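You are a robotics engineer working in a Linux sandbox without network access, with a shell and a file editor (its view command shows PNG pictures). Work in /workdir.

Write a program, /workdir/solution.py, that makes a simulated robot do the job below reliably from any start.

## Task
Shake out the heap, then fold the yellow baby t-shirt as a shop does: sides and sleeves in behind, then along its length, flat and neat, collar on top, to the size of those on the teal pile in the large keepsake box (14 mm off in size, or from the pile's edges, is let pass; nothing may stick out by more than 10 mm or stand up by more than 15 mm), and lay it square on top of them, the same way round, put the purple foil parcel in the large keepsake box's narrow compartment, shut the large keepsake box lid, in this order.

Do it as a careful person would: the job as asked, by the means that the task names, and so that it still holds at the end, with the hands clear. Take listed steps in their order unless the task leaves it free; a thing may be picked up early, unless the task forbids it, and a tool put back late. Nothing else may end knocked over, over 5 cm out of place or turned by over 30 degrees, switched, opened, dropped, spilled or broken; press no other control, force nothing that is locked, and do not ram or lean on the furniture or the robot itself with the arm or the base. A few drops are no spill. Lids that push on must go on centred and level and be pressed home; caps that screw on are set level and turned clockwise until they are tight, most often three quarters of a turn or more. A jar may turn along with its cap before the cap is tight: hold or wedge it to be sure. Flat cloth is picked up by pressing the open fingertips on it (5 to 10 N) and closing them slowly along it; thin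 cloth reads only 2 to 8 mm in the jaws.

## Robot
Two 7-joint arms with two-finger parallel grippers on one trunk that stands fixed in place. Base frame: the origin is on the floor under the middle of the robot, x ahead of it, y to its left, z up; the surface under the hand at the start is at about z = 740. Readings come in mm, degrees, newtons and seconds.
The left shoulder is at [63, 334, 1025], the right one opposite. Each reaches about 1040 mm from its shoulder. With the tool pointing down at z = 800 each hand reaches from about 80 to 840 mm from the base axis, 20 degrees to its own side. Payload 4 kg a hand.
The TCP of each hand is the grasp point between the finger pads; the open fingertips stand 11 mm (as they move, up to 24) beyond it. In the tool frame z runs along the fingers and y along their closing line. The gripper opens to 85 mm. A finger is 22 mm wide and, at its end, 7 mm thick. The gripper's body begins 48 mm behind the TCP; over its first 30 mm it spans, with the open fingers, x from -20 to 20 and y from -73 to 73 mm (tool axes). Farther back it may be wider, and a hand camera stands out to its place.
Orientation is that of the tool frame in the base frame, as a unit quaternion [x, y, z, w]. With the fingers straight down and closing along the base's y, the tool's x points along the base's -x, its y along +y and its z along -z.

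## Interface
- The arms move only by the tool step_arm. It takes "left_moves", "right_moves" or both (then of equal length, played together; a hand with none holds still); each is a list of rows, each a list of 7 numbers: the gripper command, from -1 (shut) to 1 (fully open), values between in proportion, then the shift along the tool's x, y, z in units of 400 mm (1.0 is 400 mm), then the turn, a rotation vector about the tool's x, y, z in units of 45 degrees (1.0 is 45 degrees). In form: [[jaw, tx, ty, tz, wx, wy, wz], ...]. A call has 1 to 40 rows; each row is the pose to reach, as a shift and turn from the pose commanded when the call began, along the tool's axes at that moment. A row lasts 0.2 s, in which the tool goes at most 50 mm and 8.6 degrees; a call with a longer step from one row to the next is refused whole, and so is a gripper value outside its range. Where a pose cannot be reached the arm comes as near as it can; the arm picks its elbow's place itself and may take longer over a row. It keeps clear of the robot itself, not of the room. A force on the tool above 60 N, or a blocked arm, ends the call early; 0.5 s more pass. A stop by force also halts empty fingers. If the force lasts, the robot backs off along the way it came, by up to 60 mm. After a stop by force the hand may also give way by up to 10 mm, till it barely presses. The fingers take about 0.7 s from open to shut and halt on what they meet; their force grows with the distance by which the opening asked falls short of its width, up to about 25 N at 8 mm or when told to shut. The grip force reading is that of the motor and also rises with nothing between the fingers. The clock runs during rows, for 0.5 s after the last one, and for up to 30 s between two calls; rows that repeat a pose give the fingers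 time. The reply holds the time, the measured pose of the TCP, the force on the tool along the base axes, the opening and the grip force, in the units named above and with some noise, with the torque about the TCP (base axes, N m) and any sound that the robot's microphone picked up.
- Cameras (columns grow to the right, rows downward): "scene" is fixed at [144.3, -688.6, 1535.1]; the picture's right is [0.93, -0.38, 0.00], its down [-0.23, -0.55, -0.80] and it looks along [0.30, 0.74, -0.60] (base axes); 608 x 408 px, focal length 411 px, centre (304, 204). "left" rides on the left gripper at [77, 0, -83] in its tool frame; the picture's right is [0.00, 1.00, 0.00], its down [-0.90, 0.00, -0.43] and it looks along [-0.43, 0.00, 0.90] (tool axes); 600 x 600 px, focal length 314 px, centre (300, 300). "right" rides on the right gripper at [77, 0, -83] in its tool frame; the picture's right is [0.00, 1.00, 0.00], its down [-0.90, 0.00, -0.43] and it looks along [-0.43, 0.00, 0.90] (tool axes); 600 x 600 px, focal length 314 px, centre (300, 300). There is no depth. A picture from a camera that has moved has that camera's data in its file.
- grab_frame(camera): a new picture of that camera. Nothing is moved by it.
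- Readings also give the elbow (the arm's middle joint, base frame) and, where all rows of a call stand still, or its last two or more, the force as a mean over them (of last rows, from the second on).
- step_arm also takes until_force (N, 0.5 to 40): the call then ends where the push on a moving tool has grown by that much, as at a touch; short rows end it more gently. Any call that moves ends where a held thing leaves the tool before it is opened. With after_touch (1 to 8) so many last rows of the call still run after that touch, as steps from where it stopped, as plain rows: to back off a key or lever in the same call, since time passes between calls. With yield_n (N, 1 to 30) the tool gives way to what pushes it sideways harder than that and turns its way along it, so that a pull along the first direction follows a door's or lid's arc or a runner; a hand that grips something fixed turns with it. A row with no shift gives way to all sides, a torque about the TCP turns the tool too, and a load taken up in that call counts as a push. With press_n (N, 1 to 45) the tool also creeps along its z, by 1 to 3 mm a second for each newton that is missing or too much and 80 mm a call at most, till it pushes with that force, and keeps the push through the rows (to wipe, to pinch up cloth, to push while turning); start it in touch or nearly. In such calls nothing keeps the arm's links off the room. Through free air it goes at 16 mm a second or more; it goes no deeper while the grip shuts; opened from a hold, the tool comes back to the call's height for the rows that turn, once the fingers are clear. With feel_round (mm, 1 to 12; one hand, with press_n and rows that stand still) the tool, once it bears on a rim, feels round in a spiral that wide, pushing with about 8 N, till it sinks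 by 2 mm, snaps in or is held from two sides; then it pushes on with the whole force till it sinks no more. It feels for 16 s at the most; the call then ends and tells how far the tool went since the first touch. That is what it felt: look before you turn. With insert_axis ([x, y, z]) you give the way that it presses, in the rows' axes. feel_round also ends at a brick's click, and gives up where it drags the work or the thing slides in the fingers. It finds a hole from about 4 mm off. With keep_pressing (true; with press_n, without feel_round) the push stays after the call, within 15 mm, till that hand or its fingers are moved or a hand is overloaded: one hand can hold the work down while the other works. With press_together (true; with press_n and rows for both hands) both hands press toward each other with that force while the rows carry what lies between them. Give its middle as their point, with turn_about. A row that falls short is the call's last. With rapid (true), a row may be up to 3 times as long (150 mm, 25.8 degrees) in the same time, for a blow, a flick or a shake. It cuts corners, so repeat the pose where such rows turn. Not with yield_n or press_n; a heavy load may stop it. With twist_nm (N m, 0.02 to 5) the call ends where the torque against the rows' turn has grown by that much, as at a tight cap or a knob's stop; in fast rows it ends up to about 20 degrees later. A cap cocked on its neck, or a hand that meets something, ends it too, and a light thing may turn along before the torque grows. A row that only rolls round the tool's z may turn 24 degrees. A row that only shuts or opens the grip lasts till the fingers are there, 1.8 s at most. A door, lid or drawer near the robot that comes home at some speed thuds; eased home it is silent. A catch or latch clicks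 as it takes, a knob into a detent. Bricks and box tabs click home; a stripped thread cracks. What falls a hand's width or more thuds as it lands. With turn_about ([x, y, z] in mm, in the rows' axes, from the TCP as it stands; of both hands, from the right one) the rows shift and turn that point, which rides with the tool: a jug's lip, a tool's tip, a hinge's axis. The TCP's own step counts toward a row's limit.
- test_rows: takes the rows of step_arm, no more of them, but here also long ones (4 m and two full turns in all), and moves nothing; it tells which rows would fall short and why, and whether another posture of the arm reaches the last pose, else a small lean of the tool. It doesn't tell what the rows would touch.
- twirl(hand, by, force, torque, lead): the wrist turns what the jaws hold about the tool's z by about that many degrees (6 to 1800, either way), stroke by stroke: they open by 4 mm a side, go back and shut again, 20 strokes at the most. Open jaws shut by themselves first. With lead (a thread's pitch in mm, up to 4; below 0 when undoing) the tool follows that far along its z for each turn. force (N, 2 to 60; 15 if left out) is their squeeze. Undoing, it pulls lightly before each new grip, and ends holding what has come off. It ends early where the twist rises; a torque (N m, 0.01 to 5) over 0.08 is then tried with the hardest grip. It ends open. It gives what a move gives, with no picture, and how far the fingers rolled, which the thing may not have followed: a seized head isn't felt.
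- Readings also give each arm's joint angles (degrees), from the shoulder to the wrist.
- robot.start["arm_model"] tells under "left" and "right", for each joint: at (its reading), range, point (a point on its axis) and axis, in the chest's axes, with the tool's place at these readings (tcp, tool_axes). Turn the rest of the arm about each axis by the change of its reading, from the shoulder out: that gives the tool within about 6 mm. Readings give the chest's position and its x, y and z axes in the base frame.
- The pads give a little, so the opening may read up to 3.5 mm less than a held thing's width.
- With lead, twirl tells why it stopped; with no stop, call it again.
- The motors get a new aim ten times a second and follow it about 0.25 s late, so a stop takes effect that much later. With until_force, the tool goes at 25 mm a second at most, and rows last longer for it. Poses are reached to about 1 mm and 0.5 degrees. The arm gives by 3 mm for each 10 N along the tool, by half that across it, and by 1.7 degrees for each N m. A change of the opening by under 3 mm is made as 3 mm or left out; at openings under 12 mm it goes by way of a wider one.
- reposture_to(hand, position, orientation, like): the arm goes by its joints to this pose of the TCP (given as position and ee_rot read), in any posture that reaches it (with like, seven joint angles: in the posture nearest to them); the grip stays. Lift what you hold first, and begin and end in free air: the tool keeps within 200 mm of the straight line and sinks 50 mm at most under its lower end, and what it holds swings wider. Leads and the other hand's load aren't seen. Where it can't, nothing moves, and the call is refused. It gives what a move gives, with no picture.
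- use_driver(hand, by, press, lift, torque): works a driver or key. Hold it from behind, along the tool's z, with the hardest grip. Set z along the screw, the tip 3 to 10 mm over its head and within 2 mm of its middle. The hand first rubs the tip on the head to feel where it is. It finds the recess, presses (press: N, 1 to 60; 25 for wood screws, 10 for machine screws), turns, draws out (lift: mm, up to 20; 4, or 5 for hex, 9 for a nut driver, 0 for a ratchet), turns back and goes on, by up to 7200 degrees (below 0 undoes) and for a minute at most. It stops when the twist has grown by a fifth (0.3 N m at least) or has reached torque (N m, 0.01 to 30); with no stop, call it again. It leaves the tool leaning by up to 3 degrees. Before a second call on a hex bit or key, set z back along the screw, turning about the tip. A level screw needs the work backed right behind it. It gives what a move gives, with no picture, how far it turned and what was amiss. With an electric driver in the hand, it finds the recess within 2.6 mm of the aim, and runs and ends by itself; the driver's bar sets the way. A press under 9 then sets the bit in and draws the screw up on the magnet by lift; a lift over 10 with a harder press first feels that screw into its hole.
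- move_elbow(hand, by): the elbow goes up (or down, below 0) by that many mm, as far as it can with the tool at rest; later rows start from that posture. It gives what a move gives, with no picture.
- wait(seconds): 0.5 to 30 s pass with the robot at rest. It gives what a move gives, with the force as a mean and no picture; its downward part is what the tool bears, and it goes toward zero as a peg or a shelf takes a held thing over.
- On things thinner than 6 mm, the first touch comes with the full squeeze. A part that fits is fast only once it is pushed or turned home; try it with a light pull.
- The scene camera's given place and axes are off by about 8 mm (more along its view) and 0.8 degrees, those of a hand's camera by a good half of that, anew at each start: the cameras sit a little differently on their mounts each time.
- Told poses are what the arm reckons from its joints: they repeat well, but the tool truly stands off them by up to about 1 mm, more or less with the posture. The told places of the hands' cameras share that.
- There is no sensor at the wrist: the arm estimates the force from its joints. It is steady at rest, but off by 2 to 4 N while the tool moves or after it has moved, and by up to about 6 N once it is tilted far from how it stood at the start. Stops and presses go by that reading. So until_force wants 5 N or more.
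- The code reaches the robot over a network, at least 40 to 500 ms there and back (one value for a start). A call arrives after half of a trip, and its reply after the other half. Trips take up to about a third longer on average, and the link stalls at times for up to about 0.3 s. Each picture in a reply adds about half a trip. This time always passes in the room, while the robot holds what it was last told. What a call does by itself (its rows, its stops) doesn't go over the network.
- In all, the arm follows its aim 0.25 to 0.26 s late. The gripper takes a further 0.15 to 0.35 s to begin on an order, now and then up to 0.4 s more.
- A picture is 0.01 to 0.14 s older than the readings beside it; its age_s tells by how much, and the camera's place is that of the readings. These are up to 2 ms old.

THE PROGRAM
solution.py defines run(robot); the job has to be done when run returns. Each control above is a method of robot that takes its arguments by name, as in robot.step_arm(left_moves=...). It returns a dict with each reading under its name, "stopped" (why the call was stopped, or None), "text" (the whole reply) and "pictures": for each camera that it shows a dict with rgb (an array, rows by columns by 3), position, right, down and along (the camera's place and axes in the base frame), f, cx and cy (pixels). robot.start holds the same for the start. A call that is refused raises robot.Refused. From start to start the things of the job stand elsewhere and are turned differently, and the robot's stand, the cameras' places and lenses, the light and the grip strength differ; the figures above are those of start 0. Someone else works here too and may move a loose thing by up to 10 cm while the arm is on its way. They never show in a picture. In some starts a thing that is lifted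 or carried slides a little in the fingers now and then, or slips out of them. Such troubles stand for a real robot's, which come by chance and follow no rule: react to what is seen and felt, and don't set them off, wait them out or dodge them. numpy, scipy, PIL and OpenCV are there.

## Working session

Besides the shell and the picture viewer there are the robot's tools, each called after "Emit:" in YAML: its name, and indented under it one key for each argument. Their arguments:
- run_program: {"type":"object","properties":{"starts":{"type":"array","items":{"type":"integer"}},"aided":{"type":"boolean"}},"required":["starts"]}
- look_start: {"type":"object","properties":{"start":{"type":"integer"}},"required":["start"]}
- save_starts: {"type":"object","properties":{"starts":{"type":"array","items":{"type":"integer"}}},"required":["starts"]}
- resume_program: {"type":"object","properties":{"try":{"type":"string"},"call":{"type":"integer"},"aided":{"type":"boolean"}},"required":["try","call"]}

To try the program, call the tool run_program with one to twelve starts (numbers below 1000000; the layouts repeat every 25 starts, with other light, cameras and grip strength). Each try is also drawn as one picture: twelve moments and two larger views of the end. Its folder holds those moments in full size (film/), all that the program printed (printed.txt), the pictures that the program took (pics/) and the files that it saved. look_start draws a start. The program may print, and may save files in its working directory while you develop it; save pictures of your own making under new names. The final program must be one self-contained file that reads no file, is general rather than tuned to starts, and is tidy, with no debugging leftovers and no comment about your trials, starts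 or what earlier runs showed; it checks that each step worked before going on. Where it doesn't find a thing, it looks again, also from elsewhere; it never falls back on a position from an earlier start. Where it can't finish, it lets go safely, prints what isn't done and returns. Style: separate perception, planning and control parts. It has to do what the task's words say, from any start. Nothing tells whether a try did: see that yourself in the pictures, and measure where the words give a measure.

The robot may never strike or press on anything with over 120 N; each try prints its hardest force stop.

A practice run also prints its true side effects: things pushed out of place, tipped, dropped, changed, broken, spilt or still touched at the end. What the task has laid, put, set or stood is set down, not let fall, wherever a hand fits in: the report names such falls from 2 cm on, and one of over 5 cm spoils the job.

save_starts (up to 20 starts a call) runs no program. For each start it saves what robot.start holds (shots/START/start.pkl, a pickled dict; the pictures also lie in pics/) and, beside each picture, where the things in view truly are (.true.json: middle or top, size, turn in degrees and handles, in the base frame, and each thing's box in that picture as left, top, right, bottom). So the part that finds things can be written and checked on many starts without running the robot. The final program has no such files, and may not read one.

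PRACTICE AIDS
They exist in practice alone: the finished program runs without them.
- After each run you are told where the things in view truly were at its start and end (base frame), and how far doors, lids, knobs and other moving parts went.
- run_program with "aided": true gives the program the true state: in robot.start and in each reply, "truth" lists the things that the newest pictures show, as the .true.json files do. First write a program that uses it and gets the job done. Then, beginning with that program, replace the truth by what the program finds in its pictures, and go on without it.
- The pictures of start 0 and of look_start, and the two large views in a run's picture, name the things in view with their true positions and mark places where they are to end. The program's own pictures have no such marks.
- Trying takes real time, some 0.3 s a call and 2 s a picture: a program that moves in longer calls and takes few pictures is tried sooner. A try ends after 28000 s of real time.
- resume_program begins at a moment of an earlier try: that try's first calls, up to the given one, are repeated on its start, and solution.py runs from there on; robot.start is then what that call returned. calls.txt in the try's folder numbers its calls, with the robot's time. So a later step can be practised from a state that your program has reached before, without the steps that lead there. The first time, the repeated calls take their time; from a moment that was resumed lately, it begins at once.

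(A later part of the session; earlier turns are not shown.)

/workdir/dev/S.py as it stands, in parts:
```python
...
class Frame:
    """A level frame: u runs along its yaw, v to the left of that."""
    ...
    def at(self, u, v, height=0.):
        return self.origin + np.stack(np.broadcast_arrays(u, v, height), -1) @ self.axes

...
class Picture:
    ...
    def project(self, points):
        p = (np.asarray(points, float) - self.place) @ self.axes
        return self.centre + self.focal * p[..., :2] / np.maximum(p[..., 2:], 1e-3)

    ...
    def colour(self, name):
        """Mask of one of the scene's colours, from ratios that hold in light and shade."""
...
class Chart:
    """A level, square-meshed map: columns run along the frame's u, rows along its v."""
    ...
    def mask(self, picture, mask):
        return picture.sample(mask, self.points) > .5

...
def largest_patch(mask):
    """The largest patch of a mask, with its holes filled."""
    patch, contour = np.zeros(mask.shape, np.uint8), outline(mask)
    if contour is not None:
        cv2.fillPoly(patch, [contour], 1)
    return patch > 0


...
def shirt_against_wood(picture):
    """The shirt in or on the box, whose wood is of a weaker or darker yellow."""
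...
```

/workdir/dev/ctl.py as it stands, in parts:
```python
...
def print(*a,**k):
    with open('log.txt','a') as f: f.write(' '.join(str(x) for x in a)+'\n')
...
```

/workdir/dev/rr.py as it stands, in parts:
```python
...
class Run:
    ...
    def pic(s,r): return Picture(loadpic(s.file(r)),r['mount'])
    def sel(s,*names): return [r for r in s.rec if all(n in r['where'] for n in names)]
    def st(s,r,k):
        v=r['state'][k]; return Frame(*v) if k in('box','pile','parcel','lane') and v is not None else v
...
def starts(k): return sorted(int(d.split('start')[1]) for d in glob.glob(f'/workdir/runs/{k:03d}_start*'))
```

```bash
cd /workdir; cat src/p4_job*
```

```text
# ======================================================================================
# The job
# ======================================================================================

STATIONS = ((400., 365., 490., 0.), (450., 365., 410., 80.), (450., 250., 410., -80.),
            (430., 600., 450., 40.), (580., 400., 470., 0.), (400., 170., 500., -20.))
FOLDING_ROUNDS = 5
SAFE_SHARE = .88            # of each limit, as long as there are many rounds left
SPREADING_MOVES = 12
LAYING_TRIES = 4
LAYING_PLAY = 7.            # how far a corner may seem off before the shirt is laid anew
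STRIP_HALF = 74.            # half the shirt's width once its sides are folded in
HEM_CREASE = 67.            # where the hands aim the sides' folds, which come out wider
SLEEVE_CREASE = 71.
GRIP_HALF = 50.             # half the hands' distance in the last fold
ALOFT = (145., 390.)        # (u, height) over the lane at which the shirt is shaken, and from there laid by...
BY_ENDS = ((-5., 340.), (5., 270.), (120., 190.), (260., 60.), (310., 25.), (322., 12.))
BY_HEM = ((-5., 380.), (0., 315.), (275., 52.), (337., 20.), (352., 7.))
BY_SHOULDERS = ((0., 375.), (8., 300.), (130., 215.), (300., 70.), (370., 22.), (385., 8.))
GENTLE_SLACK = (0., 0., 0., 8., 12., 12.)
PARCEL_JAWS = (36., 32.3)   # a light squeeze of the parcel as it stands, or as it lies on its side


class Job:
    def __init__(self, robot):
        self.table = NOMINAL_TABLE
        self.planner = Planner(robot.start, Room(self.table))
        self.hands = Hands(robot, self.planner)
        self.bounds = self.box = self.pile = self.parcel = self.shirt = self.lane = None

    # ---- looking -----------------------------------------------------------------------

    def furnish(self, parcel=True, **box_state):
        self.planner.room = Room(self.table, self.box, self.parcel if parcel else None, **box_state)

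    def send(self, hand, goal, opening=None, beside=None, later=()):
        """One hand goes to a pose, and the other out of its way, also for its later poses."""
        parking = self.planner.parking(OTHER[hand], goal if beside is None else beside, [goal, *later])
        self.hands.travel({hand: goal, OTHER[hand]: parking}, opening)

    def nearer_hand(self, point):
        return 'left' if point[1] > 0 else 'right'

    def inspect(self, hand, target, distance, sight=-UP, roll=None):
        self.send(hand, self.planner.viewpoint(hand, target, distance, sight, roll), WIDE_OPEN, target)
        return self.hands.look(hand)

    def overviews(self):
        """Pictures of the whole table, more of them each time they are asked for."""
        views = {hand: [] for hand in HANDS}
        for count, (x, y, height, roll) in enumerate(STATIONS, 1):
            goals = {hand: pose((x, SIDE[hand] * y, self.table + height), SIDE[hand] * roll, 11., 0.) for hand in HANDS}
            self.hands.travel(goals, WIDE_OPEN)
            for hand in HANDS:
                views[hand].append(self.hands.look(hand))
            if count >= 3:
                yield views

    def search(self, find, name):
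        """Look over the whole table till `find` makes something of the pictures."""
        for views in self.overviews():
            found = find(views['left'] + views['right'])
            if found is not None:
                return found
        raise Setback(f'the {name} was not found')

    def on_table(self, point):
        near, far, right, left = self.bounds
        return near - 20. < point[0] < far and right < point[1] < left

    def parcel_in(self, pictures):
        """The parcel on the table or, where it has fallen there, on the pile."""
        places = [(self.table, lambda at: self.on_table(at) and not inside_box(self.box, at))]
        if self.pile:
            places.append((self.pile.origin[2] + SHIRT_THICKNESS, lambda at: length(self.pile.local(at)[:2]) < 95.))
        return next(filter(None, (find_parcel(p, *place) for p in pictures for place in places)), None)

    def shirt_in(self, pictures):
        return locate_shirt(pictures, self.table, self.bounds, self.box)

    def survey(self):
        """Find the table, box, shirt and parcel, and learn how the cameras sit."""
        x, y, height, roll = STATIONS[0]
        for hand in HANDS:
            self.hands.reposture(hand, pose((x, SIDE[hand] * y, self.table + height), roll, 11.))
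        for views in self.overviews():
            pictures = views['left'] + views['right']
            self.bounds, self.box = find_table(pictures, self.table), locate_box(pictures, self.table)
            if self.bounds and self.box:
                self.parcel, self.shirt = self.parcel_in(pictures), self.shirt_in(pictures)
                if self.parcel and self.shirt is not None:
                    break
        else:
            raise Setback('the box, the shirt and the parcel were not all found')
        self.choose_lane()
        for hand, target, roll in (('right', self.shirt, None), ('right', self.shirt, 60.),
                                   ('left', self.parcel.origin, None), ('left', self.lane.at(250., 0.), 0.)):
            views[hand].append(self.inspect(hand, target, 310., roll=roll))
        self.feel_table()
        for hand in HANDS:
            self.hands.mount[hand] = calibrate_mount([p.raw for p in views[hand]], self.table)
        self.parcel = self.parcel_in([Picture(p.raw, self.hands.mount['left']) for p in views['left'][::-1]]) or self.parcel
        self.measure_box()
        self.choose_lane()

    def choose_lane(self):
        self.furnish()
        self.lane = plan_lane(self.table, self.bounds[0], self.box, self.parcel, self.hands.robot.start)

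    def feel_table(self):
        hand, spot = 'left', self.lane.at(200., 0., 25.)
        self.hands.travel({hand: pose(spot + 30. * UP, self.lane.yaw)}, 0.)
        above = self.hands.pose[hand]
        self.hands.follow({hand: [shifted(above, -35. * UP)]})
        height = self.hands.touch_down(hand, 40.)
        self.hands.follow({hand: [above]})
        if height is None:
            raise Setback('the table was not felt')
        self.table = height

    def box_view(self, box, distance=400.):
        return self.inspect('right', box.at(-10., 0., BOX_HEIGHT), distance, roll=box.yaw)

    def measure_box(self, covered=False):
        """Place box and pile exactly, wherever they stand by now; a covered pile is taken to go with the box."""
        aim = self.box
        for distance in (400., 460., 360., 500.):
            picture = self.box_view(aim, distance)
            rough = locate_box([picture], self.table, covered) or self.box
            box = refine_box(picture, [rough, self.box])
            pile = box and (Frame(box.at(*self.box.local(self.pile.origin)), box.yaw) if covered else find_pile(picture, box))
            aim = box or rough
            if pile:
                self.box, self.pile = box, pile
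                self.furnish()
                if length((box.origin - picture.place)[:2]) < 160.:
                    return
        raise Setback('the box and its pile could not be measured')

    def keep_track(self, pictures):
        """Notice, in pictures taken for the shirt, that the parcel or the box has been moved."""
        parcel = self.parcel_in(pictures)
        parcel_moved = parcel and length(parcel.origin - self.parcel.origin) > 25.
        box_moved = any(pile_moved(p, self.pile) for p in pictures)
        if parcel_moved:
            self.parcel = parcel
        if box_moved:
            self.measure_box()
        if parcel_moved or box_moved:
            self.choose_lane()

    def shirt_outline(self):
        """The shirt's outline, wherever it lies on the table."""
        for _ in range(3):
            if length(self.shirt - self.lane.at(230., 0.)) < 170.:
                hand, target, distance, roll = 'left', self.lane.at(230., 0.), 500., self.lane.yaw
                sights = [tilt * heading(roll) - UP for tilt in (.14, -.2)]
            else:
                hand, target, distance, roll = self.nearer_hand(self.shirt - self.box.origin), self.shirt, 350., None
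                sights = [-UP, .35 * heading(60.) - UP]
            pictures = [self.inspect(hand, target, distance, sight, roll) for sight in sights]
            self.keep_track(pictures)
            found = self.shirt_in(pictures)
            if found is None:
                self.shirt = self.search(self.shirt_in, 'shirt')
                continue
            footprint = Footprint(pictures, found, self.bounds, self.box)
            if footprint.cut_off:
                pictures.append(self.inspect(hand, footprint.middle - 40. * heading(0.), 570.))
                footprint = Footprint(pictures, found, self.bounds, self.box)
            self.shirt = footprint.middle
            return footprint
        raise Setback('the shirt was not found')

    def measure_stack(self):
        diagonal = self.pile.axes[0] - self.pile.axes[1]
        return Stack([self.inspect('right', self.pile.at(0., 0., 20.), 310., tilt * diagonal - UP, self.pile.yaw)
                      for tilt in (.2, 0., -.2)], self.pile)

    # ---- shaking out -------------------------------------------------------------------

    def take_cloth(self, runs, opening, press=3.5):
        """Pinch the cloth at the first poses of the hands' runs."""
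        grips = {hand: run[0] for hand, run in runs.items()}
        goals = {hand: shifted(grip, HOVER * UP) for hand, grip in grips.items()}
        for hand, run in runs.items():
            goals.setdefault(OTHER[hand], self.planner.parking(OTHER[hand], run[0], run))
        self.hands.travel(goals, opening)
        for deeper in (0., 1.5):
            if self.hands.pinch(grips, opening, press + deeper):
                return
            self.hands.release(grips, opening, rise=40.)
        raise Setback('the cloth slipped from the pinch')

    def carry_cloth(self, ways, *args, **options):
        holding = [hand for hand in ways if self.hands.opening[hand] == 0]
        self.hands.carry(ways, *args, **options)
        if not all(self.hands.holds_cloth(hand) for hand in holding):
            raise Setback('the shirt slipped from a hand')

    def take_end(self, footprint, ends):
        """With the right hand, pinch the first of these ends of the shirt, or another where that is out of reach."""
        alternatives = []
        for rank, end in enumerate(ends):
            inward = bearing(footprint.middle - end)
            runs, costs = self.planner.grip_options('right', [end + 10. * heading(inward)], [inward - 18., inward + 162.], 90., 40., 12.)
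            alternatives.append({'right': (runs, costs + 55. * (rank > 0))})
        self.take_cloth(self.planner.decide(alternatives, 40.), 40.)

    def take_edge(self, ends):
        """Pinch two places of an edge, one in each hand; returns the hands' poses as turned square to the lane."""
        ends = sorted(ends, key=lambda end: -self.lane.local(end)[1])
        turn = wrap(self.lane.yaw + 90. - bearing(ends[0] - ends[1]))
        runs = self.planner.edge_grips(ends, turn, self.lane.at(ALOFT[0], 0.))
        self.take_cloth(runs, 38.)
        return {hand: turned(run[0], UP, turn) for hand, run in runs.items()}

    def hang_up(self):
        """Lift what the right hand has pinched, past the box, to where the left can get at it."""
        grip = self.hands.pose['right']
        hang = np.array([max(self.bounds[0] + 135., 420.), np.clip(self.lane.origin[1] - 50., -60., 150.), self.table + 510.])
        if hang[1] < self.box.at(0., BOX_HALF[1])[1] + 80.:
            hang[0] = min(hang[0], self.box.at(-30., BOX_HALF[1])[0])
        way = [shifted(grip, (-20., 0., 160.))]
        for v, height, roll, lean, toward in ((-BOX_HALF[1] - 130., 470., grip[3], 30., 0.), (0., 540., 60., 55., 40.)):
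            point = self.box.at(-40., v, height)
            if grip[1] - 60. < point[1] < hang[1] - 80.:
                way.append(pose(point, roll, lean, toward))
        way.append(pose(hang, 90., 55., 75.))
        self.carry_cloth({'right': way, 'left': [self.planner.parking('left', hang, way)] * len(way)},
                         (15., 15., 15., 15., 12., 12.), 45.)

    def catch_low_end(self, pick):
        """With the left hand, take a low end of the hanging shirt: the outer (max) or the inner one (min)."""
        grip, drop = self.hands.pose['right'][:3], FULL_DROP
        for depth in (20., 40., 40., 55.):
            pictures = []
            for view in plan_side_views(self.planner, grip, drop):
                self.hands.travel({'left': view}, WIDE_OPEN)
                pictures.append(self.hands.look('left'))
            tips = hanging_tips(pictures, grip)
            if not tips:
                drop = FULL_DROP - 90. * (drop == FULL_DROP)
                continue
            goal = withdrawn(np.r_[pick(tips, key=lambda tip: tip[0] + tip[1]) + 26. * UP, view[3:]], -depth)
            self.hands.opening['left'] = 60.
            self.hands.carry({'left': [withdrawn(goal, 100.), goal]}, (0., 0., 0., 4., 4., 4.), 30.)
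            with suppress(Setback):
                self.hands.set_jaws(['left'], 0.)
            if self.hands.holds_cloth('left'):
                return
            self.hands.follow({'left': [withdrawn(self.hands.pose['left'], 120.)]}, 30., 60.)
        raise Setback('the hanging shirt was not caught')

    def shake_and_lay(self, held, lifts, lays, opening=24., wipe=40.):
        """Raise the shirt between both hands, shake it and draw it over the table's edge onto the lane."""
        half = length(self.hands.pose['left'][:3] - self.hands.pose['right'][:3]) / 2
        self.carry_cloth(self.planner.abreast(self.lane, half, lifts, held), (0., 0., 0., 12., 14., 14.))
        self.hands.shake(HANDS, heading(self.lane.yaw))
        self.carry_cloth(self.planner.abreast(self.lane, half, lays, held), (0., 0., 0., 12., 14., 14.))
        self.shirt = self.lane.at(230., 0.)
        self.hands.release(HANDS, opening, wipe * heading(self.lane.yaw))

    def lay_by_ends(self, footprint, ends, pick):
        """Hang the shirt up by one end, catch its low end and lay it by both."""
        self.take_end(footprint, ends)
        self.hang_up()
        self.catch_low_end(pick)
        held = {hand: pose(UP, self.lane.yaw - SIDE[hand] * 90., 18.) for hand in HANDS}
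        self.shake_and_lay(held, [(ALOFT[0], ALOFT[1] + 20.)], BY_ENDS, 38., 12.)

    def lay_by_edge(self, ends, lays):
        """Lay the shirt anew by two places of an edge, which comes to lie farthest off."""
        self.shake_and_lay(self.take_edge(ends), [(np.mean(self.lane.local(ends)[:, 0]) / 2 + 80., 160.), ALOFT], lays)

    def lay_by_hem(self, hem, width):
        self.lay_by_edge(hem.at(9., np.array([1., -1.]) * (width / 2 - 16.)), BY_HEM)

    def lay_by_shoulders(self, flat):
        along = np.arange(-30., 120.)
        self.lay_by_edge([flat.frame.at(along[flat.footprint.covers(flat.frame.at(along, v)).argmax()] + 12., v)
< truncated lines 284-360 >
... {side: reach_across(footprint, frame, side, stations) for side in (1, -1)}
            bulging = [side for side, edge in edges.items() if edge.max() > STRIP_HALF + 4.]
            if not bulging:
                break
            for side in bulging:
                widest = edges[side].max()
                self.stroke_in(frame, side, np.median(stations[edges[side] > widest - 2.]), widest)
            footprint = self.shirt_outline()
        self.pat(frame, [(70., 30.), (70., -30.), (105., 0.), (135., 25.), (135., -25.), (235., -35.), (235., 35.)], 3., 44., 'left')
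        footprint = self.shirt_outline()
        return strip_frame(footprint, frame), footprint

    def gather_shoulders(self, strip, runs):
        """With the hem in the hands, take up the shoulders from under it, and lift a little.

        A hand has missed its shoulder if it holds no more than before and cloth still lies under it.
        """
        hem_only = {hand: self.hands.width(hand) for hand in HANDS}
        self.hands.scoop({hand: run[2] for hand, run in runs.items()}, {hand: run[3] for hand, run in runs.items()}, SHOULDER_BITE + 6.)
        self.carry_cloth({hand: [shifted((2 * run[2] + run[3]) / 3, by @ strip.axes) for by in ((15., 0., 45.), (62., 0., 95.))]
                          for hand, run in runs.items()}, GENTLE_SLACK, 32.)
        pictures = [self.hands.look(hand) for hand in HANDS]
        for hand, run in runs.items():
            if nearest_cloth(pictures, strip, strip.local(run[2, :3])[1]) < 30. and self.hands.width(hand) < hem_only[hand] + 1.8:
                raise Setback('the shoulders were not caught')

    def fold_onto_pile(self, strip, footprint):
        """Bring the hem to the shoulders, lift both and draw the shirt onto the pile, so that its front comes up."""
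        end = reach_along(footprint, strip, 0.)
        half = np.clip(min(reach_across(footprint, strip, side, end - 20.) for side in (1, -1)) - 12., 46., GRIP_HALF)
        hem_u = {hand: reach_along(footprint, strip, side * half) - 12. for hand, side in SIDE.items()}
        self.furnish(hollow=True)
        runs = plan_last_fold(self.planner, strip, self.pile, hem_u, half)
        self.take_cloth(runs, 39.)
        self.carry_cloth({hand: flip_arc(run[0], shifted(run[2], 2. * strip.axes[0]), 12., 0.) for hand, run in runs.items()},
                         GENTLE_SLACK, 32.)
        self.gather_shoulders(strip, runs)
        self.carry_cloth({hand: run[4:9] for hand, run in runs.items()}, GENTLE_SLACK, 32.)
        if any(pile_moved(self.hands.look(hand), self.pile) for hand in HANDS):
            raise Setback('the box has been moved')
        self.lay_squarely({hand: run[8:] for hand, run in runs.items()})
        self.hands.unpinch(heading(self.pile.yaw))
        with suppress(Setback):
            self.smooth_collar()
        self.furnish()

    def lay_squarely(self, runs):
        """Draw the hanging shirt onto the pile and look; while it lies amiss, lift it off and aim anew."""
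        corners = np.array(list(product((-.5, .5), (-.5, .5), (0.,)))) * np.r_[PILE_SIZE, 0.]
        for _ in range(LAYING_TRIES - 1):
            self.carry_cloth({hand: run[1:-1] for hand, run in runs.items()}, GENTLE_SLACK, 32.)
            held = np.mean([run[-3, :3] for run in runs.values()], 0)
            lies = held_shirt_frame([self.hands.look(hand) for hand in HANDS], self.pile, held)
            if lies and abs(self.pile.local(lies.at(*corners.T)) - corners).max() < LAYING_PLAY:
                return self.carry_cloth({hand: run[-4:-2] for hand, run in runs.items()}, GENTLE_SLACK, 32.)
            if lies:
                shift = np.clip(.85 * self.pile.local(lies.origin), -12., 12.)
                lies = Frame(self.pile.at(*shift), self.pile.yaw + np.clip(.85 * wrap(lies.yaw - self.pile.yaw), -9., 9.))
                runs = {hand: transposed(run, lies, self.pile) for hand, run in runs.items()}
            self.carry_cloth({hand: run[[-1, 0]] for hand, run in runs.items()}, GENTLE_SLACK, 32.)
        self.carry_cloth({hand: run[1:-2] for hand, run in runs.items()}, GENTLE_SLACK, 32.)

    def smooth_collar(self):
        """Stroke over the collar, toward the hinge, and so lay down what of it stands."""
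        hand, run = self.planner.either_hand(self.pile.at([32., 40., 76.], 0., [34., 21., 17.]), [self.pile.yaw, self.pile.yaw + 180.],
                                             46., 'right', play=30., lean_most=35.)
        self.send(hand, shifted(run[0], 50. * UP), 46., later=run)
        self.hands.follow({hand: [*run, shifted(run[-1], (-10., 0., 60.) @ self.pile.axes)]}, 12.)

    def neaten_stack(self):
        """Pat down what stands up on the pile; returns how the shirt lies in the end."""
        stack = self.measure_stack()
        for _ in range(2):
            spots = stack.bumps(SHIRT_THICKNESS + 10., ((-56., -48.), (66., 48.)))
            if stack.flaws()['standing up'] < .85 or not spots or stack.flaws()['shape'] > 2.:
                break
            self.furnish(hollow=True)
            self.pat(self.pile, spots, 6., 36., 'right')
            self.furnish()
            stack = self.measure_stack()
        return stack

    def stack_shirt(self):
        """Fold the shirt onto the pile, anew if need be; returns what is still amiss."""
        for rounds_left in reversed(range(FOLDING_ROUNDS)):
            try:
                flat = self.spread_shirt()
                footprint = flat.footprint
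                for side in (-1, 1):
                    footprint = self.fold_side(flat.frame, side, footprint)
                strip, footprint = self.neaten_strip(flat.frame, footprint)
                self.measure_box()
                self.fold_onto_pile(strip, footprint)
                shares = self.neaten_stack().flaws()
                if max(shares.values()) < (SAFE_SHARE if rounds_left > 2 else 1.) or not rounds_left:
                    return [name for name, share in shares.items() if share > 1.]
            except Setback:
                self.put_down_cloth()
            self.take_shirt_back()
        raise Setback('the shirt could not be folded')

    # ---- parcel and lid ----------------------------------------------------------------

    def slot(self):
        return Frame(self.box.at(0., SLOT_OFFSET + 1.5, SLOT_FLOOR), self.box.yaw)

    def measure_parcel(self):
        """Look at the parcel closely, wherever it lies by now."""
        self.furnish(parcel=False)
        for distance in (300., 480., 300.):
            hand = self.nearer_hand(self.parcel.origin + (0., 100., 0.))
            seen = self.parcel_in([self.inspect(hand, self.parcel.origin, distance)])
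            if seen:
                return seen
            if distance > 400.:
                self.parcel = self.search(self.parcel_in, 'parcel')
        raise Setback('the parcel was not found')

    def take_parcel(self, hand, pick):
        self.send(hand, shifted(pick, HOVER * UP), 70.)
        seen = self.parcel_in([self.hands.look(hand)])
        if not seen or length(seen.origin - self.parcel.origin) > 6. or abs(wrap(seen.yaw - self.parcel.yaw, 180.)) > 6.:
            self.parcel = seen or self.parcel
            raise Setback('the parcel has been moved')
        if self.hands.follow({hand: [pick]}, 5., until_force=8.):
            raise Setback('a finger came down on something')
        for opening in PARCEL_JAWS:
            self.hands.set_jaws([hand], opening)
            if self.hands.holds_parcel(hand):
                break
        self.hands.follow({hand: [shifted(pick, 70. * UP)]}, 20.)
        if not self.hands.holds_parcel(hand):
            raise Setback('the parcel was missed')

    def set_down_parcel(self, hand, place, in_box):
        """Lower the held parcel till it stands, and let go; not where something is in the way."""
        over = self.table + BOX_HEIGHT + 60. - self.hands.pose[hand][2]
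        if in_box and over > 0:
            self.hands.follow({hand: [shifted(self.hands.pose[hand], over * UP)]}, 30.)
        self.send(hand, shifted(place, 80. * UP))
        if not self.hands.holds_parcel(hand):
            raise Setback('the parcel slipped from the hand')
        if in_box and pile_moved(self.hands.look(hand), self.pile, covered=True):
            return False
        self.hands.follow({hand: [shifted(place, 62. * UP)]}, 20.)
        height = self.hands.touch_down(hand, 72.)
        if height is not None and height > place[2] + 6.:
            height = self.hands.touch_down(hand, height - place[2] + 10.)
        landed = not in_box or height is not None and height - place[2] < 16.
        if landed:
            self.hands.set_jaws([hand], PARCEL_SIZE[1] + 6.)
        self.hands.follow({hand: [shifted(place, 80. * UP)]}, 15.)
        return landed

    def move_parcel(self):
        """Bring the parcel to its compartment, or to a place from which that is easier; returns whether it is in."""
        self.parcel = self.measure_parcel()
        self.furnish(parcel=False, hollow=inside_box(self.box, self.parcel.origin))
        relay = Frame(self.lane.at(190., -60.), self.lane.yaw)
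        plans = [(*plan_transfer(self.planner, hand, self.parcel, target), hand, target is not relay)
                 for hand in HANDS for target in (self.slot(), relay)]
        (pick, place), _, hand, direct = min(plans, key=lambda plan: plan[1] + 5. * (not plan[3]))
        self.take_parcel(hand, pick)
        if direct and self.set_down_parcel(hand, place, True):
            self.parcel = self.slot()
            return parcel_in_slot(self.inspect('right', self.parcel.at(0., 0., PARCEL_SIZE[2]), 300., roll=self.box.yaw), self.parcel)
        self.set_down_parcel(hand, np.r_[relay.at(0., 0., PARCEL_SIZE[2] - PARCEL_BITE), place[3:]] if direct else place, False)
        self.parcel = relay
        if direct:
            self.measure_box(covered=True)
        return False

    def stow_parcel(self):
        for _ in range(8):
            try:
                if self.move_parcel():
                    return
            except Setback:
                self.let_go(70.)
        raise Setback('the parcel could not be put in')

    def shut_lid(self):
        for _ in range(3):
            with suppress(Setback):
                self.measure_box(covered=True)
            try:
                self.planner.room = Room(self.table)
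                hand, way = plan_lid(self.planner, self.box)
                self.furnish()
                self.send(hand, way[0], 60., self.box.origin, way[1:])
                self.hands.follow({hand: way[1:2]}, 20.)
                self.hands.set_jaws([hand], LID_JAWS)
                self.hands.follow({hand: way[2:-2]}, 22.)
                self.hands.follow({hand: way[-2:]}, 10.)
            except Setback:
                self.let_go(60.)
            if lid_is_shut(self.box_view(self.box), self.box):
                return
        raise Setback('the lid could not be shut')

    # ---- setbacks ----------------------------------------------------------------------

    def let_go(self, opening):
        """Open the jaws, and draw back the hands that are low."""
        self.hands.wait(.5)
        with suppress(Setback):
            self.hands.follow({hand: [here, here, withdrawn(here, 60. * (here[2] < self.table + 160.))]
                               for hand, here in self.hands.pose.items()}, 30., opening)

    def put_down_cloth(self):
        """Lay what the hands still hold on the lane, and let go."""
        self.hands.wait(.5)
        aloft = [hand for hand in HANDS if self.hands.opening[hand] == 0 and self.hands.holds_cloth(hand)
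                 and self.hands.pose[hand][2] > self.table + 45.]
        with suppress(Setback):
            if aloft:
                hand, other, here = aloft[0], OTHER[aloft[0]], self.hands.pose[aloft[0]]
                way = [self.planner.arms[hand].unwound(pose(self.lane.at(u, 0., height), self.lane.yaw - SIDE[hand] * 45., 20., 0.))
                       for u, height in ((140., 440.), (60., 310.), (290., 60.), (360., 15.))]
                lifted = np.r_[here[:2], max(here[2], way[0][2]), (here[3:] + way[0][3:]) / 2]
                self.hands.set_jaws([other], 40.)
                self.hands.travel({other: self.planner.parking(other, self.lane.origin, [here, lifted, *way])})
                self.hands.carry({hand: [lifted, way[0]]}, (20., 20., 10., 20., 20., 20.))
                self.hands.shake([hand], heading(self.lane.yaw))
                self.hands.carry({hand: way[1:]}, (10., 10., 0., 20., 14., 14.))
                self.shirt = self.lane.at(230., 0.)
        self.let_go(40.)
        self.furnish()

    def shoulders_in_box(self):
        """Two places on the shirt in the box that the hands can get at, as near its shoulders as may be; or None."""
        with suppress(Setback):
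            stack = self.measure_stack()
            self.furnish(hollow=True)
            u, v, height = stack.surface.T
            points = self.pile.at(u, v, np.maximum(height - 5., 0.))
            points = points[inside_box(self.box, points, -30.) & (self.planner.room.distance(self.pile.at(u, v)) > 36.)]
            if len(points):
                return [points[length((points - self.pile.at(stack.bounds[1, 0] - 38., side * GRIP_HALF))[:, :2]).argmin()]
                        for side in (1, -1)]

    def lift_from_box(self, hands):
        self.carry_cloth({hand: [shifted(self.hands.pose[hand], (-60., 0., 170.) @ self.pile.axes)] for hand in hands})
        self.furnish()

    def take_shirt_back(self):
        """Lift the shirt out of the box, if it lies there, and lay it on the lane: by its shoulders, or else anyhow."""
        for two_handed in (True, False):
            if not (ends := self.shoulders_in_box()):
                break
            with suppress(Setback):
                if two_handed:
                    held = self.take_edge(ends)
                    self.lift_from_box(HANDS)
                    self.shake_and_lay(held, [ALOFT], BY_SHOULDERS)
                    break
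                options = self.planner.grip_options('right', ends[:1], [self.pile.yaw], lean_most=30., stiffness=60.)
                self.take_cloth(self.planner.decide([{'right': options}], 40.), 40., 7.)
                self.lift_from_box(['right'])
            self.put_down_cloth()
        self.furnish()


def run(robot):
    job = Job(robot)
    steps = [('looking over the table', job.survey), ('folding the shirt onto the pile', job.stack_shirt),
             ('putting the parcel in', job.stow_parcel), ('shutting the lid', job.shut_lid)]
    for done, (name, step) in enumerate(steps):
        try:
            flaws = step()
        except Setback as setback:
            job.let_go(60.)
            print(f"Stopped, as {setback}. Not done: {'; '.join(name for name, _ in steps[done:])}.")
            return
        if flaws:
            print(f"Not done well enough: {name} ({', '.join(flaws)}).")
```

```bash
cd /workdir; sed -n 245,360p src/p1_see.py
```

```text
def pile_moved(picture, pile, covered=False):
    """Whether the pile shows well outside the place that it is thought to have."""
    chart = Chart(Frame(pile.at(0., 0., 20. * covered), pile.yaw), 220, 220, 2.)
    patch = largest_patch(morph(chart.mask(picture, pile_mask(picture, covered)), cv2.MORPH_OPEN, 3))
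    beyond = (abs(chart.u) > PILE_SIZE[0] / 2 + 18.) | (abs(chart.v) > PILE_SIZE[1] / 2 + 18.)
    return (patch & beyond).sum() * chart.step ** 2 > 1200.


def find_parcel(picture, floor, allowed):
    """The parcel's foot (u along its length), by fitting its silhouette; `allowed` tests places."""
    count, labels, stats, middles = cv2.connectedComponentsWithStats(
        morph(picture.colour('purple'), cv2.MORPH_CLOSE, 2).astype(np.uint8))
    corners = np.array(list(product((-.5, .5), (-.5, .5), (0., 1.)))) * PARCEL_SIZE
    directions = heading(np.arange(0., 360., 10.))[:, :2].T
    fits = []
    for i in range(1, count):
        middle = picture.on_plane(middles[i], floor + PARCEL_SIZE[2] / 2)
        scale = ((middle - picture.place) @ picture.axes[:, 2]) / picture.focal
        if scale < 0 or not allowed(middle) or not 1500 < stats[i, cv2.CC_STAT_AREA] * scale ** 2 < 9000:
            continue
        seen = (outline(labels == i) @ directions).max(0)

        def gap(p):
            model = picture.project(Frame(np.r_[p[:2], floor], p[2]).at(*corners.T))
            return ((model @ directions).max(0) - seen) * scale + p[3]

        fit = min((least_squares(gap, [*middle[:2], yaw, 0.], loss='soft_l1') for yaw in (0., 60., 120.)),
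                  key=lambda f: f.cost)
        fits.append((np.sqrt(np.mean(fit.fun ** 2)) + abs(fit.x[3]) / 3., Frame(np.r_[fit.x[:2], floor], fit.x[2])))
    error, parcel = min(fits, key=lambda f: f[0], default=(np.inf, None))
    return parcel if error < 5. else None


def parcel_in_slot(picture, slot):
    """Whether the parcel lies flat within the narrow compartment."""
    chart = Chart(Frame(slot.at(0., 0., PARCEL_SIZE[2] - 4.), slot.yaw), 160, 80, 1.)
    patch = largest_patch(morph(chart.mask(picture, picture.colour('purple')), cv2.MORPH_CLOSE, 3))
    return (patch.sum() > .7 * PARCEL_SIZE[:2].prod()
            and np.all(abs(extent(slot.local(chart.points[patch]))) < (BOX_HALF[0] - BOX_WALL, SLOT_WIDTH / 2 + 4.)))


def lid_is_shut(picture, box):
    chart = Chart(Frame(box.at(0., 0., BOX_HEIGHT + LID_THICKNESS), box.yaw), *(BOX_HALF - 12.), 3.)
    return chart.mask(picture, pile_mask(picture, True) | picture.colour('purple')).mean() < .02


def shirt_mask(picture):
    """The yellow shirt, with the print and the washed-out patches that adjoin it."""
    yellow = morph(picture.colour('yellow'), cv2.MORPH_OPEN, 1)
    either = yellow | picture.colour('print') | picture.colour('glare')
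    either |= picture.colour('wood') & morph(picture.colour('print'), cv2.MORPH_DILATE, 4)
    _, labels = cv2.connectedComponents(either.astype(np.uint8))
    return np.isin(labels, np.unique(labels[yellow])) & either


def shirt_against_wood(picture):
    """The shirt in or on the box, whose wood is of a weaker or darker yellow."""
    r, g, b = picture.log_channels()
    strength = 2 * g - r - b
    core = largest_patch(morph(picture.colour('yellow') & (strength > .38) & picture.unobstructed(), cv2.MORPH_OPEN, 5))
    if not core.any():
        return core
    cloth = (strength > .62 * np.median(strength[core])) & (g > np.median(g[core]) - 1.) & picture.colour('yellow')
    cloth = morph(cloth | picture.colour('glare'), cv2.MORPH_OPEN, 2)
    return largest_patch(cloth | picture.colour('print') & morph(cloth, cv2.MORPH_CLOSE, 18))


def inside_box(box, points, margin=0.):
    return np.all(abs(box.local(points)[..., :2]) < BOX_HALF + margin, -1)


def box_silhouette(picture, box):
    """The part of a picture that the box and its open lid take up."""
    mask = np.zeros(picture.rgb.shape[:2], np.uint8)
    t = np.linspace(0., 1., 7)
    u, v, h = np.meshgrid(BOX_HALF[0] * (2 * t - 1), BOX_HALF[1] * (2 * t - 1), [0., BOX_HEIGHT])
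    for points in (box.at(u, v, h).reshape(-1, 3), lid_point(box, LID_LENGTH * t[:, None], v[:, 0, 0]).reshape(-1, 3)):
        points = points[unit(points - picture.place) @ picture.axes[:, 2] > .2]
        if len(points) > 2:
            cv2.fillConvexPoly(mask, cv2.convexHull(picture.project(points).astype(np.int32)), 1)
    return morph(mask, cv2.MORPH_DILATE, 2)


def locate_shirt(pictures, table, bounds, box):
    """Roughly where the shirt lies on the table."""
    near, far, right, left = bounds
    chart = Chart(Frame(np.array([(near + far) / 2, (right + left) / 2, table + 20.]), 0.),
                  (far - near) / 2, (left - right) / 2, 3.)
    patches = [largest_patch(morph(chart.mask(p, shirt_mask(p) & ~box_silhouette(p, box)), cv2.MORPH_OPEN, 4))
               for p in pictures]
    patch = max(patches, key=np.sum)
    return chart.points[patch].mean(0) - 20. * UP if patch.sum() * chart.step ** 2 > 9000 else None


class Footprint:
    """The shirt's outline on the table: what all the pictures agree to be cloth."""

    def __init__(self, pictures, middle, bounds, box):
        self.pictures = pictures
        self.chart = chart = Chart(Frame(middle + 4. * UP, 0.), 360, 360, 1.)
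        agreed, seen = np.ones(chart.u.shape, bool), np.zeros(chart.u.shape, bool)
        printed = np.zeros(chart.u.shape, bool)
        for p in pictures:
            free = p.unobstructed() & ~box_silhouette(p, box)
            view = chart.mask(p, free)
            agreed &= chart.mask(p, shirt_mask(p)) | ~view
            seen |= view
            printed |= chart.mask(p, p.colour('print') & free)
        x, y = chart.points[..., 0], chart.points[..., 1]
        on_table = (x > bounds[0] - 25) & (y > bounds[2] - 10) & (y < bounds[3] + 10)
        self.mask = largest_patch(morph(morph(agreed & seen & on_table, cv2.MORPH_CLOSE, 2), cv2.MORPH_OPEN, 2))
        self.area = self.mask.sum()
        if self.area < 6000:
            raise Setback('the shirt is not where it was')
        self.cut_off = (morph(self.mask, cv2.MORPH_DILATE, 4) & ~seen).sum() > 60
```

```bash
cd /workdir; sed -n 280,365p src/p4_job.py; cat dev/t50.py; cat dev/rr.py; cat dev/mk.sh; cat dev/build.py; cat dev/v.py
```

```text
    def lay_by_shoulders(self, flat):
        along = np.arange(-30., 120.)
        self.lay_by_edge([flat.frame.at(along[flat.footprint.covers(flat.frame.at(along, v)).argmax()] + 12., v)
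                          for v in (85., -85.)], BY_SHOULDERS)

    def spread_shirt(self):
        """Shake the shirt out till it lies flat on its face with the collar toward the robot."""
        leniency, hangings, went_wrong = 1., 0, False
        for _ in range(SPREADING_MOVES):
            footprint = self.shirt_outline()
            hem, width = not went_wrong and find_hem(footprint) or (None, None)
            try:
                if hem and abs(wrap(hem.yaw - self.lane.yaw)) < 90.:
                    self.lay_by_hem(hem, width)
                elif hem and footprint.print_area > 60:
                    self.lay_by_ends(footprint, [hem.at(*extreme(footprint, hem, .3, -1.))], max)
                elif hem and (flat := FlatShirt(footprint, hem, width)).flaw < 3.:
                    if flat.flaw < leniency:
                        return flat
                    leniency += .2
                    self.lay_by_shoulders(flat)
                elif not went_wrong and (cuffs := spread_cuffs(footprint, self.lane)):
                    self.lay_by_edge(cuffs, BY_ENDS)
                else:
                    ends = loose_ends(footprint, self.lane, hangings)
                    hangings += 1
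                    self.lay_by_ends(footprint, np.roll(ends, -int(went_wrong), 0), max if hangings % 4 else min)
                went_wrong = False
            except Setback:
                self.put_down_cloth()
                went_wrong = True
        raise Setback('the shirt could not be spread flat')

    # ---- folding -----------------------------------------------------------------------

    def turn_over(self, frame, u, v, crease, drop, wipe):
        """One hand pinches an edge at (u, v) and turns it over to the other side of a lengthwise crease."""
        points = frame.at(u, [v, 2 * np.sign(v) * crease - v])
        hand, run = self.planner.either_hand(points, [frame.yaw, frame.yaw + 180.], 32., play=45., stiffness=14.)
        self.take_cloth({hand: run}, 32.)
        self.carry_cloth({hand: flip_arc(*run, drop, 35.)}, (0., 0., 0., 0., 18., 18.), 25.)
        self.hands.release([hand], 20., wipe * unit(points[1] - points[0]) + 8. * UP)

    def fold_side(self, frame, side, footprint):
        """Fold in one side, first at the hem and then by the sleeve; returns the outline that is left."""
        for _ in range(6):
            corner, sleeve = extreme(footprint, frame, 1., side), extreme(footprint, frame, 0., side, (30., 200.))
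            try:
                if side * corner[1] > 100.:
                    self.turn_over(frame, corner[0] - 17., corner[1] - side * 4., HEM_CREASE, 11., 22.)
                elif side * sleeve[1] > 112.:
                    self.turn_over(frame, sleeve[0] + 12., sleeve[1] - side * 8., SLEEVE_CREASE, 13., 25.)
                else:
                    return footprint
            except Setback:
                self.let_go(30.)
            footprint = self.shirt_outline()
        raise Setback('a side of the shirt would not stay folded')

    def stroke_in(self, strip, side, u, edge):
        """Rake a bulging edge inward with the open fingertips."""
        drag = np.clip(12. + 2. * (edge - STRIP_HALF), 20., 50.)
        points = strip.at(u, side * (edge + np.array([4., -12., -12. - drag])), [36., 8., 6.])
        hand, run = self.planner.either_hand(points, [strip.yaw + 90., strip.yaw - 90.], 36., play=20., lean_most=30.)
        self.send(hand, shifted(run[0], 25. * UP), 36., later=run)
        self.hands.follow({hand: [*run, shifted(run[-1], 50. * UP)]}, 12.)

    def pat(self, frame, spots, depth, opening, favourite):
        """Press the cloth down with the open fingertips, to that height over the frame."""
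        hand, run = self.planner.either_hand([frame.at(*spot, depth) for spot in spots], [frame.yaw], opening,
                                             favourite, lean_most=30., stiffness=60.)
        self.send(hand, shifted(run[0], 60. * UP), opening, later=run)
        self.hands.follow({hand: [shifted(at, above * UP) for at in run for above in (45., 11., 0., 0., 45.)]}, 25.)

    def neaten_strip(self, frame, footprint):
        """Bring the folded sides to an even width and pat them flat; returns the strip's frame and outline."""
        stations = np.arange(70., 311., 10.)
        for _ in range(3):
            frame = strip_frame(footprint, frame)
            edges = {side: reach_across(footprint, frame, side, stations) for side in (1, -1)}
            bulging = [side for side, edge in edges.items() if edge.max() > STRIP_HALF + 4.]
            if not bulging:
                break
            for side in bulging:
                widest = edges[side].max()
from rr import *
k=int(sys.argv[1]); idx=int(sys.argv[2]) if len(sys.argv)>2 else 0
ims=[];labs=[]
for n in starts(k):
    R=Run(n,f'{k:03d}'); rs=R.sel('measure_stack','neaten_stack')
    if len(rs)<3*(idx+1): continue
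    r=rs[3*idx+1]; p=R.pic(r); pile=R.st(r,'pile')
    u,v=np.meshgrid(np.arange(160,-150,-.8),np.arange(150,-150,-.8),indexing='ij')
    px=p.project(pile.at(u,v,15.)).astype(np.float32); im=cv2.remap(p.rgb,px[...,0],px[...,1],cv2.INTER_LINEAR).astype(np.uint8).copy()
    f=lambda u,v:(int((150-v)/.8),int((160-u)/.8))
    cv2.rectangle(im,f(89,81.5),f(-89,-81.5),(0,0,255),1); cv2.putText(im,str(n),(5,20),0,.6,(255,255,255),2)
    ims.append(im)
while len(ims)%4: ims.append(0*ims[0])
cv2.imwrite('/workdir/view/a.png',np.vstack([np.hstack(ims[i:i+4]) for i in range(0,len(ims),4)])[...,::-1])
import sys,glob,pickle,numpy as np,cv2,os
sys.path.insert(0,'/workdir/dev')
import build
from S import *
from geo import loadpic
from mont import montage
from show import topview
np.set_printoptions(precision=1,suppress=True,linewidth=220)
SH='yellow baby t-shirt'
class Run:
    def __init__(s,n,k='*'):
        s.n=n; s.dir=sorted(glob.glob(f'/workdir/runs/{k}_start{n}'))[-1]; s.rec=pickle.load(open(s.dir+'/rec.pkl','rb'))
        fs=sorted((f for f in glob.glob(s.dir+'/pics/*.png') if '/000_' not in f and 'scene' not in f),key=lambda f:int(os.path.basename(f).split('_')[0]))
        fs=fs[1:] if len(fs)==len(s.rec)+1 else fs
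        for r,f in zip(s.rec,fs): r['file']=f
    def file(s,r): return r['file']
    def pic(s,r): return Picture(loadpic(s.file(r)),r['mount'])
    def sel(s,*names): return [r for r in s.rec if all(n in r['where'] for n in names)]
    def st(s,r,k):
        v=r['state'][k]; return Frame(*v) if k in('box','pile','parcel','lane') and v is not None else v
    def fp(s,r):
        p=s.pic(r); a=(s.st(r,'bounds'),s.st(r,'box')); m=locate_shirt([p],s.st(r,'table'),*a); return Footprint([p],m,*a)
def starts(k): return sorted(int(d.split('start')[1]) for d in glob.glob(f'/workdir/runs/{k:03d}_start*'))
#!/bin/bash
cd /workdir/dev && cat tail.py logs.py $1 > /tmp/tail_all.py && python3 build.py /tmp/tail_all.py && python3 -m py_compile /workdir/solution.py && echo built
import glob,sys
parts=sorted(glob.glob('/workdir/src/p[0-9]*.py'))
src=''.join(open(p).read() for p in parts)
open('/workdir/dev/S.py','w').write(src)
if __name__=='__main__' and len(sys.argv)>1:
    extra=open(sys.argv[1]).read() if sys.argv[1]!='final' else ''
    open('/workdir/solution.py','w').write(src+extra)
FOLDING_ROUNDS = 1
SPREADING_MOVES = 5
Job.take_shirt_back = lambda self: None
_wrap(None, 'spread_cuffs', lambda r, *a: r and _r(r))
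_wrap(None, 'held_shirt_frame', lambda r, p, pile, held: (r and (_r(pile.local(r.origin)[:2]), _r(wrap(r.yaw - pile.yaw))), 'held', _r(pile.local(held))))
_wrap(Job, 'smooth_collar', lambda r, *a: 'done')
_old_lg = Job.let_go
def _lg(self, opening):
    log('   # let_go', repr(sys.exc_info()[1])[:120], where()[:3]); return _old_lg(self, opening)
Job.let_go = _lg
def variant(job): return ['survey', 'stack_shirt']
```

```bash
cd /workdir/dev; cat > t90.py <<'EOF'
from rr import *
k=36
ims=[]
for n in starts(k):
    R=Run(n,f'{k:03d}'); rs=R.sel('measure_stack','neaten_stack')
    if len(rs)<3: continue
    for idx in range(len(rs)//3):
        ps=[R.pic(r) for r in rs[3*idx:3*idx+3]]; pile=R.st(rs[0],'pile')
        masks=[shirt_against_wood(p) for p in ps]
        chart = Chart(Frame(pile.at(0., 0., 15.), pile.yaw), 170, 170, 1.)
        patch = largest_patch(np.all([chart.mask(p, mask) for p, mask in zip(ps, masks)], 0))
        pr=chart.mask(ps[1], ps[1].colour('print'))
        cells = np.c_[chart.u[patch], chart.v[patch]]
        b = np.array([cells.min(0), cells.max(0)])
        printed=pr&patch
        print(n,idx,pr.sum(),printed.sum(),cells[printed[patch]].mean(0)-b.mean(0), b.ravel(), patch.sum()/(b[1]-b[0]).prod())
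        if idx==0 and n in (4407,4419):
            im=np.dstack([patch*200,pr*255,patch*0]).astype(np.uint8); ims.append(im)
            px=ps[1].project(chart.points).astype(np.float32); ims.append(cv2.remap(ps[1].rgb,px[...,0],px[...,1],cv2.INTER_LINEAR).astype(np.uint8))
cv2.imwrite('/workdir/view/a.png',np.hstack(ims)[...,::-1])
EOF
python3 t90.py; cat tail.py logs.py | head -150
```

```text
4400 0 1541 1297 [-34.3  -2. ] [-82. -81.  87.  78.] 0.8720553756838227
4400 1 1403 1211 [-34.6  -2.1] [-83. -80.  87.  77.] 0.8835893593106032
4403 0 1557 1284 [-38.5  -0.9] [-81. -85.  84.  83.] 0.8502164502164502
4403 1 1490 1288 [-37.4  -0.5] [-83. -84.  84.  82.] 0.8581992641223577
4403 2 1441 1247 [-37.9  -0.1] [-83. -84.  84.  82.] 0.8651973162109516
4405 0 1744 1349 [-36.    1.2] [-83. -80.  90.  72.] 0.8836324916337085
4405 1 1931 1391 [-36.4   2. ] [-84. -80.  89.  72.] 0.8885762093094006
4407 0 1786 238 [-41.3   8.3] [-79. -76.  88.  76.] 0.7699732114717932
4408 0 6679 1518 [-44.9   1.8] [-81. -90.  91.  69.] 0.8390741553312856
4408 1 4079 1508 [-44.7   2. ] [-84. -88.  91.  71.] 0.8425876010781671
4409 0 1341 1335 [-38.5  -3.2] [-74. -77. 101.  82.] 0.8444923629829291
4409 1 1273 1263 [-37.9  -2.4] [-75. -75.  99.  78.] 0.8837427691383066
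4412 0 1183 1147 [-40.4   4.2] [-82. -79.  80.  83.] 0.8474317939338516
4412 1 1198 955 [-41.3   4.6] [-84. -78.  80.  83.] 0.8176412664747765
4412 2 1180 988 [-39.8   4.2] [-84. -77.  80.  84.] 0.8295334040296924
4414 0 2498 1375 [-37.2  11.5] [-76. -74.  95.  80.] 0.8937495253284727
4414 1 2793 1337 [-38.2  10.6] [-77. -71.  95.  83.] 0.8940274841437632
4414 2 1777 1279 [-37.1  11.1] [-79. -70.  94.  84.] 0.889460250731927
4419 0 1409 1321 [-42.6   1.7] [-80. -78.  91.  75.] 0.9096816114359974
4419 1 1294 224 [-43.3  -1. ] [-81. -78.  91.  76.] 0.8338115372999094
4424 0 4594 1554 [-42.7   0.4] [-85. -82.  83.  73.] 0.8374039938556067
4424 1 4527 1439 [-40.9   3.3] [-88. -83.  83.  73.] 0.8418428550007497
4424 2 4488 1467 [-40.3   3.1] [-89. -82.  82.  72.] 0.8533834586466166


# ---------------------------------------------------------------- dev only
import os, re, sys, time, pickle, traceback
np.set_printoptions(precision=1, suppress=True, linewidth=250)
START = int(re.search(r'start(\d+)', os.getcwd()).group(1))
REC = []; ALL_TRUTH = []
def log(*a):
    with open('log.txt', 'a') as f: f.write(' '.join(str(x) for x in a) + '\n')
def where():
    f = sys._getframe(); names = []
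    while f:
        if isinstance(f.f_locals.get('self'), Job) and f.f_code.co_name[0] != '<': names.append(f.f_code.co_name)
        f = f.f_back
    return names
class Proxy:
    def __init__(s, r): s.r = r; s.start = r.start; s.Refused = r.Refused; s.n = 0; s.t0 = time.time(); s.job = None; s.t = 0
    def __getattr__(s, name):
        def call(**k):
            s.n += 1; w = where()
            try: r = getattr(s.r, name)(**k)
            except s.Refused as e:
                log(s.n, 'REFUSED', name, w, e); s.n -= 1; raise
            head = '%d [%.0f|%.0f] %s' % (s.n, r.get('t', s.t), time.time() - s.t0, '<'.join(w[:3])); J = s.job
            if name == 'grab_frame':
                T = {t['name']: t for t in r.get('truth', [])}; c = k['camera']; ALL_TRUTH[:] = r.get('truth', [])
                import copy
                REC.append(dict(n=s.n, cam=c, where=w, truth=T, mount=J.hands.mount[c].copy(),
                                state={a: (lambda v: (v.origin, v.yaw) if isinstance(v, Frame) else v)(getattr(J, a)) for a in ('table', 'bounds', 'box', 'pile', 'parcel', 'shirt', 'lane')},
                                pose=dict(J.hands.pose)))
                pickle.dump(REC, open('rec.pkl', 'wb')); log(head, 'PIC', c)
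            else:
                s.t = r['t']; out = []
                for h in HANDS:
                    if h + '_moves' in k or k.get('hand') == h or name == 'wait':
                        R = Rotation.from_quat(r[h + '_ee_rot']).as_matrix(); x = pose_of(np.array(r[h + '_position']) + TIP * R[:, 2], R)
                        e = np.array(r[h + '_elbow']) - J.planner.arms[h].links(x, R)[0]
                        out.append('%s%s F%s w%.1f el%.0f q%s g%.1f' % (h[0], x, np.array(r[h + '_ft_force']), r[h + '_gripper_width'], length(e), np.array(r[h + '_joint angles']).round().astype(int), r[h + '_grip_force']))
                notes = [l for l in r['text'].split('\n') if re.search('reach|sound|short|left the|heard|clear of', l)]
                log(head, name[:4], len(k.get('left_moves', k.get('right_moves', []))), *out, 'STOP ' + str(r['stopped']) if r['stopped'] else '', *['!! ' + l for l in notes])
            return r
        return call
def run(robot):
    P = Proxy(robot); job = P.job = Job(P)
    for step in variant(job):
        try: getattr(job, step)()
        except Exception as e:
            log('FAILED', step, traceback.format_exc()); print('FAILED', step, repr(e)[:100])
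            if step == 'survey': return
            try:
                job.hands.set_jaws(HANDS, 60.); job.hands.follow({h: [shifted(job.hands.pose[h], 60 * UP)] for h in HANDS}); job.furnish()
            except Exception: pass

_old_put = Job.put_down_cloth
def _put(self):
    log('SETBACK', repr(sys.exc_info()[1])[:160], [x.name for x in traceback.extract_tb(sys.exc_info()[2])] if sys.exc_info()[2] else ''); return _old_put(self)
Job.put_down_cloth = _put

def _wrap(owner, name, after):
    old = getattr(owner, name) if isinstance(owner, type) else globals()[name]
    def new(*a, **k):
        try: r = old(*a, **k)
        except Setback as e:
            log('   #', name, 'raised', e); raise
        try: log('   #', name, after(r, *a, **k))
        except Exception as e: log('   # logfail', name, repr(e))
        return r
    if isinstance(owner, type): setattr(owner, name, new)
    else: globals()[name] = new
def _r(x): return np.round(np.asarray(x, float), 1).tolist()
_wrap(Stack, '__init__', lambda r, s, *a: ('bounds', _r(s.bounds), 'top', _r(s.top), 'level', _r(s.level), {k: _r(v) for k, v in s.errors.items()}))
def _flat(r, s, fp, hem, width):
    return 'flaw %.2f width %.0f depth %.0f sleeves' % (s.flaw, width, hem.local(fp.rim)[:, 0].max()), [_r(extreme(fp, s.frame, 0., side, (30., 200.))) for side in (1, -1)], 'area', fp.area
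_wrap(FlatShirt, '__init__', _flat)
_wrap(None, 'find_hem', lambda r, fp: (r and (_r(r[0].origin), _r(r[0].yaw), _r(r[1])), 'area', fp.area, 'print', fp.print_area))
_wrap(None, 'nearest_cloth', lambda r, p, strip, v: (_r(r), _r(v)))
_wrap(None, 'hanging_tips', lambda r, p, grip: [_r(t - grip) for t in r])
_wrap(None, 'plan_last_fold', lambda r, p, strip, pile, hem_u, half: ({h: _r(hem_u[h]) for h in HANDS}, 'half', _r(half), 'strip', _r(strip.origin), _r(strip.yaw), {h: _r(r[h][[0, 2, 3, -1], 3:]) for h in HANDS}))
_wrap(None, 'pile_moved', lambda r, *a, **k: r)
_wrap(None, 'parcel_in_slot', lambda r, *a: r)
_wrap(None, 'lid_is_shut', lambda r, *a: r)
_wrap(Job, 'turn_over', lambda r, s, frame, *a: _r(a))
_wrap(Job, 'stroke_in', lambda r, s, frame, *a: _r(a))
_wrap(Job, 'neaten_strip', lambda r, s, *a: ([_r(reach_across(r[1], r[0], side, np.arange(30., 341., 30.))) for side in (1, -1)]))
for _n in ('lay_by_ends', 'lay_by_hem', 'lay_by_shoulders', 'fold_onto_pile', 'take_shirt_back', 'move_parcel', 'fold_side', 'measure_box'):
    _wrap(Job, _n, lambda r, *a, **k: 'done')
_wrap(Job, 'stack_shirt', lambda r, *a: (print('stack', r), r)[1])
def tell(job, label):
    T = REC[-1]['truth']; t = T.get('yellow baby t-shirt'); L = lambda a: job.pile.local(np.array(a)).round().astype(int).tolist()
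    if t: log('   # T', label, 'corners', L(t['corners']), 'own', L(t['own_corners']), 'neck', L(t['neck']), 'top', round(t['top_z'] - job.pile.origin[2]), 'teal', [L(x['centre'])[:2] for x in ALL_TRUTH if x['name'].startswith('folded teal')])
def snap(job, label, cams=('right',)):
    for c in cams: job.hands.look(c)
    tell(job, label)
_old_unpinch = Hands.unpinch
def _unpinch(self, onward):
    job = self.robot.job; snap(job, 'laid', HANDS); _old_unpinch(self, onward); snap(job, 'released')
Hands.unpinch = _unpinch
_old_ms = Job.measure_stack
def _ms(self):
    try: return _old_ms(self)
    finally: tell(self, 'stack')
Job.measure_stack = _ms

_old_gs = Job.gather_shoulders
def _gs(self, strip, runs):
    try: return _old_gs(self, strip, runs)
    finally: tell(self, 'lift')
Job.gather_shoulders = _gs
```

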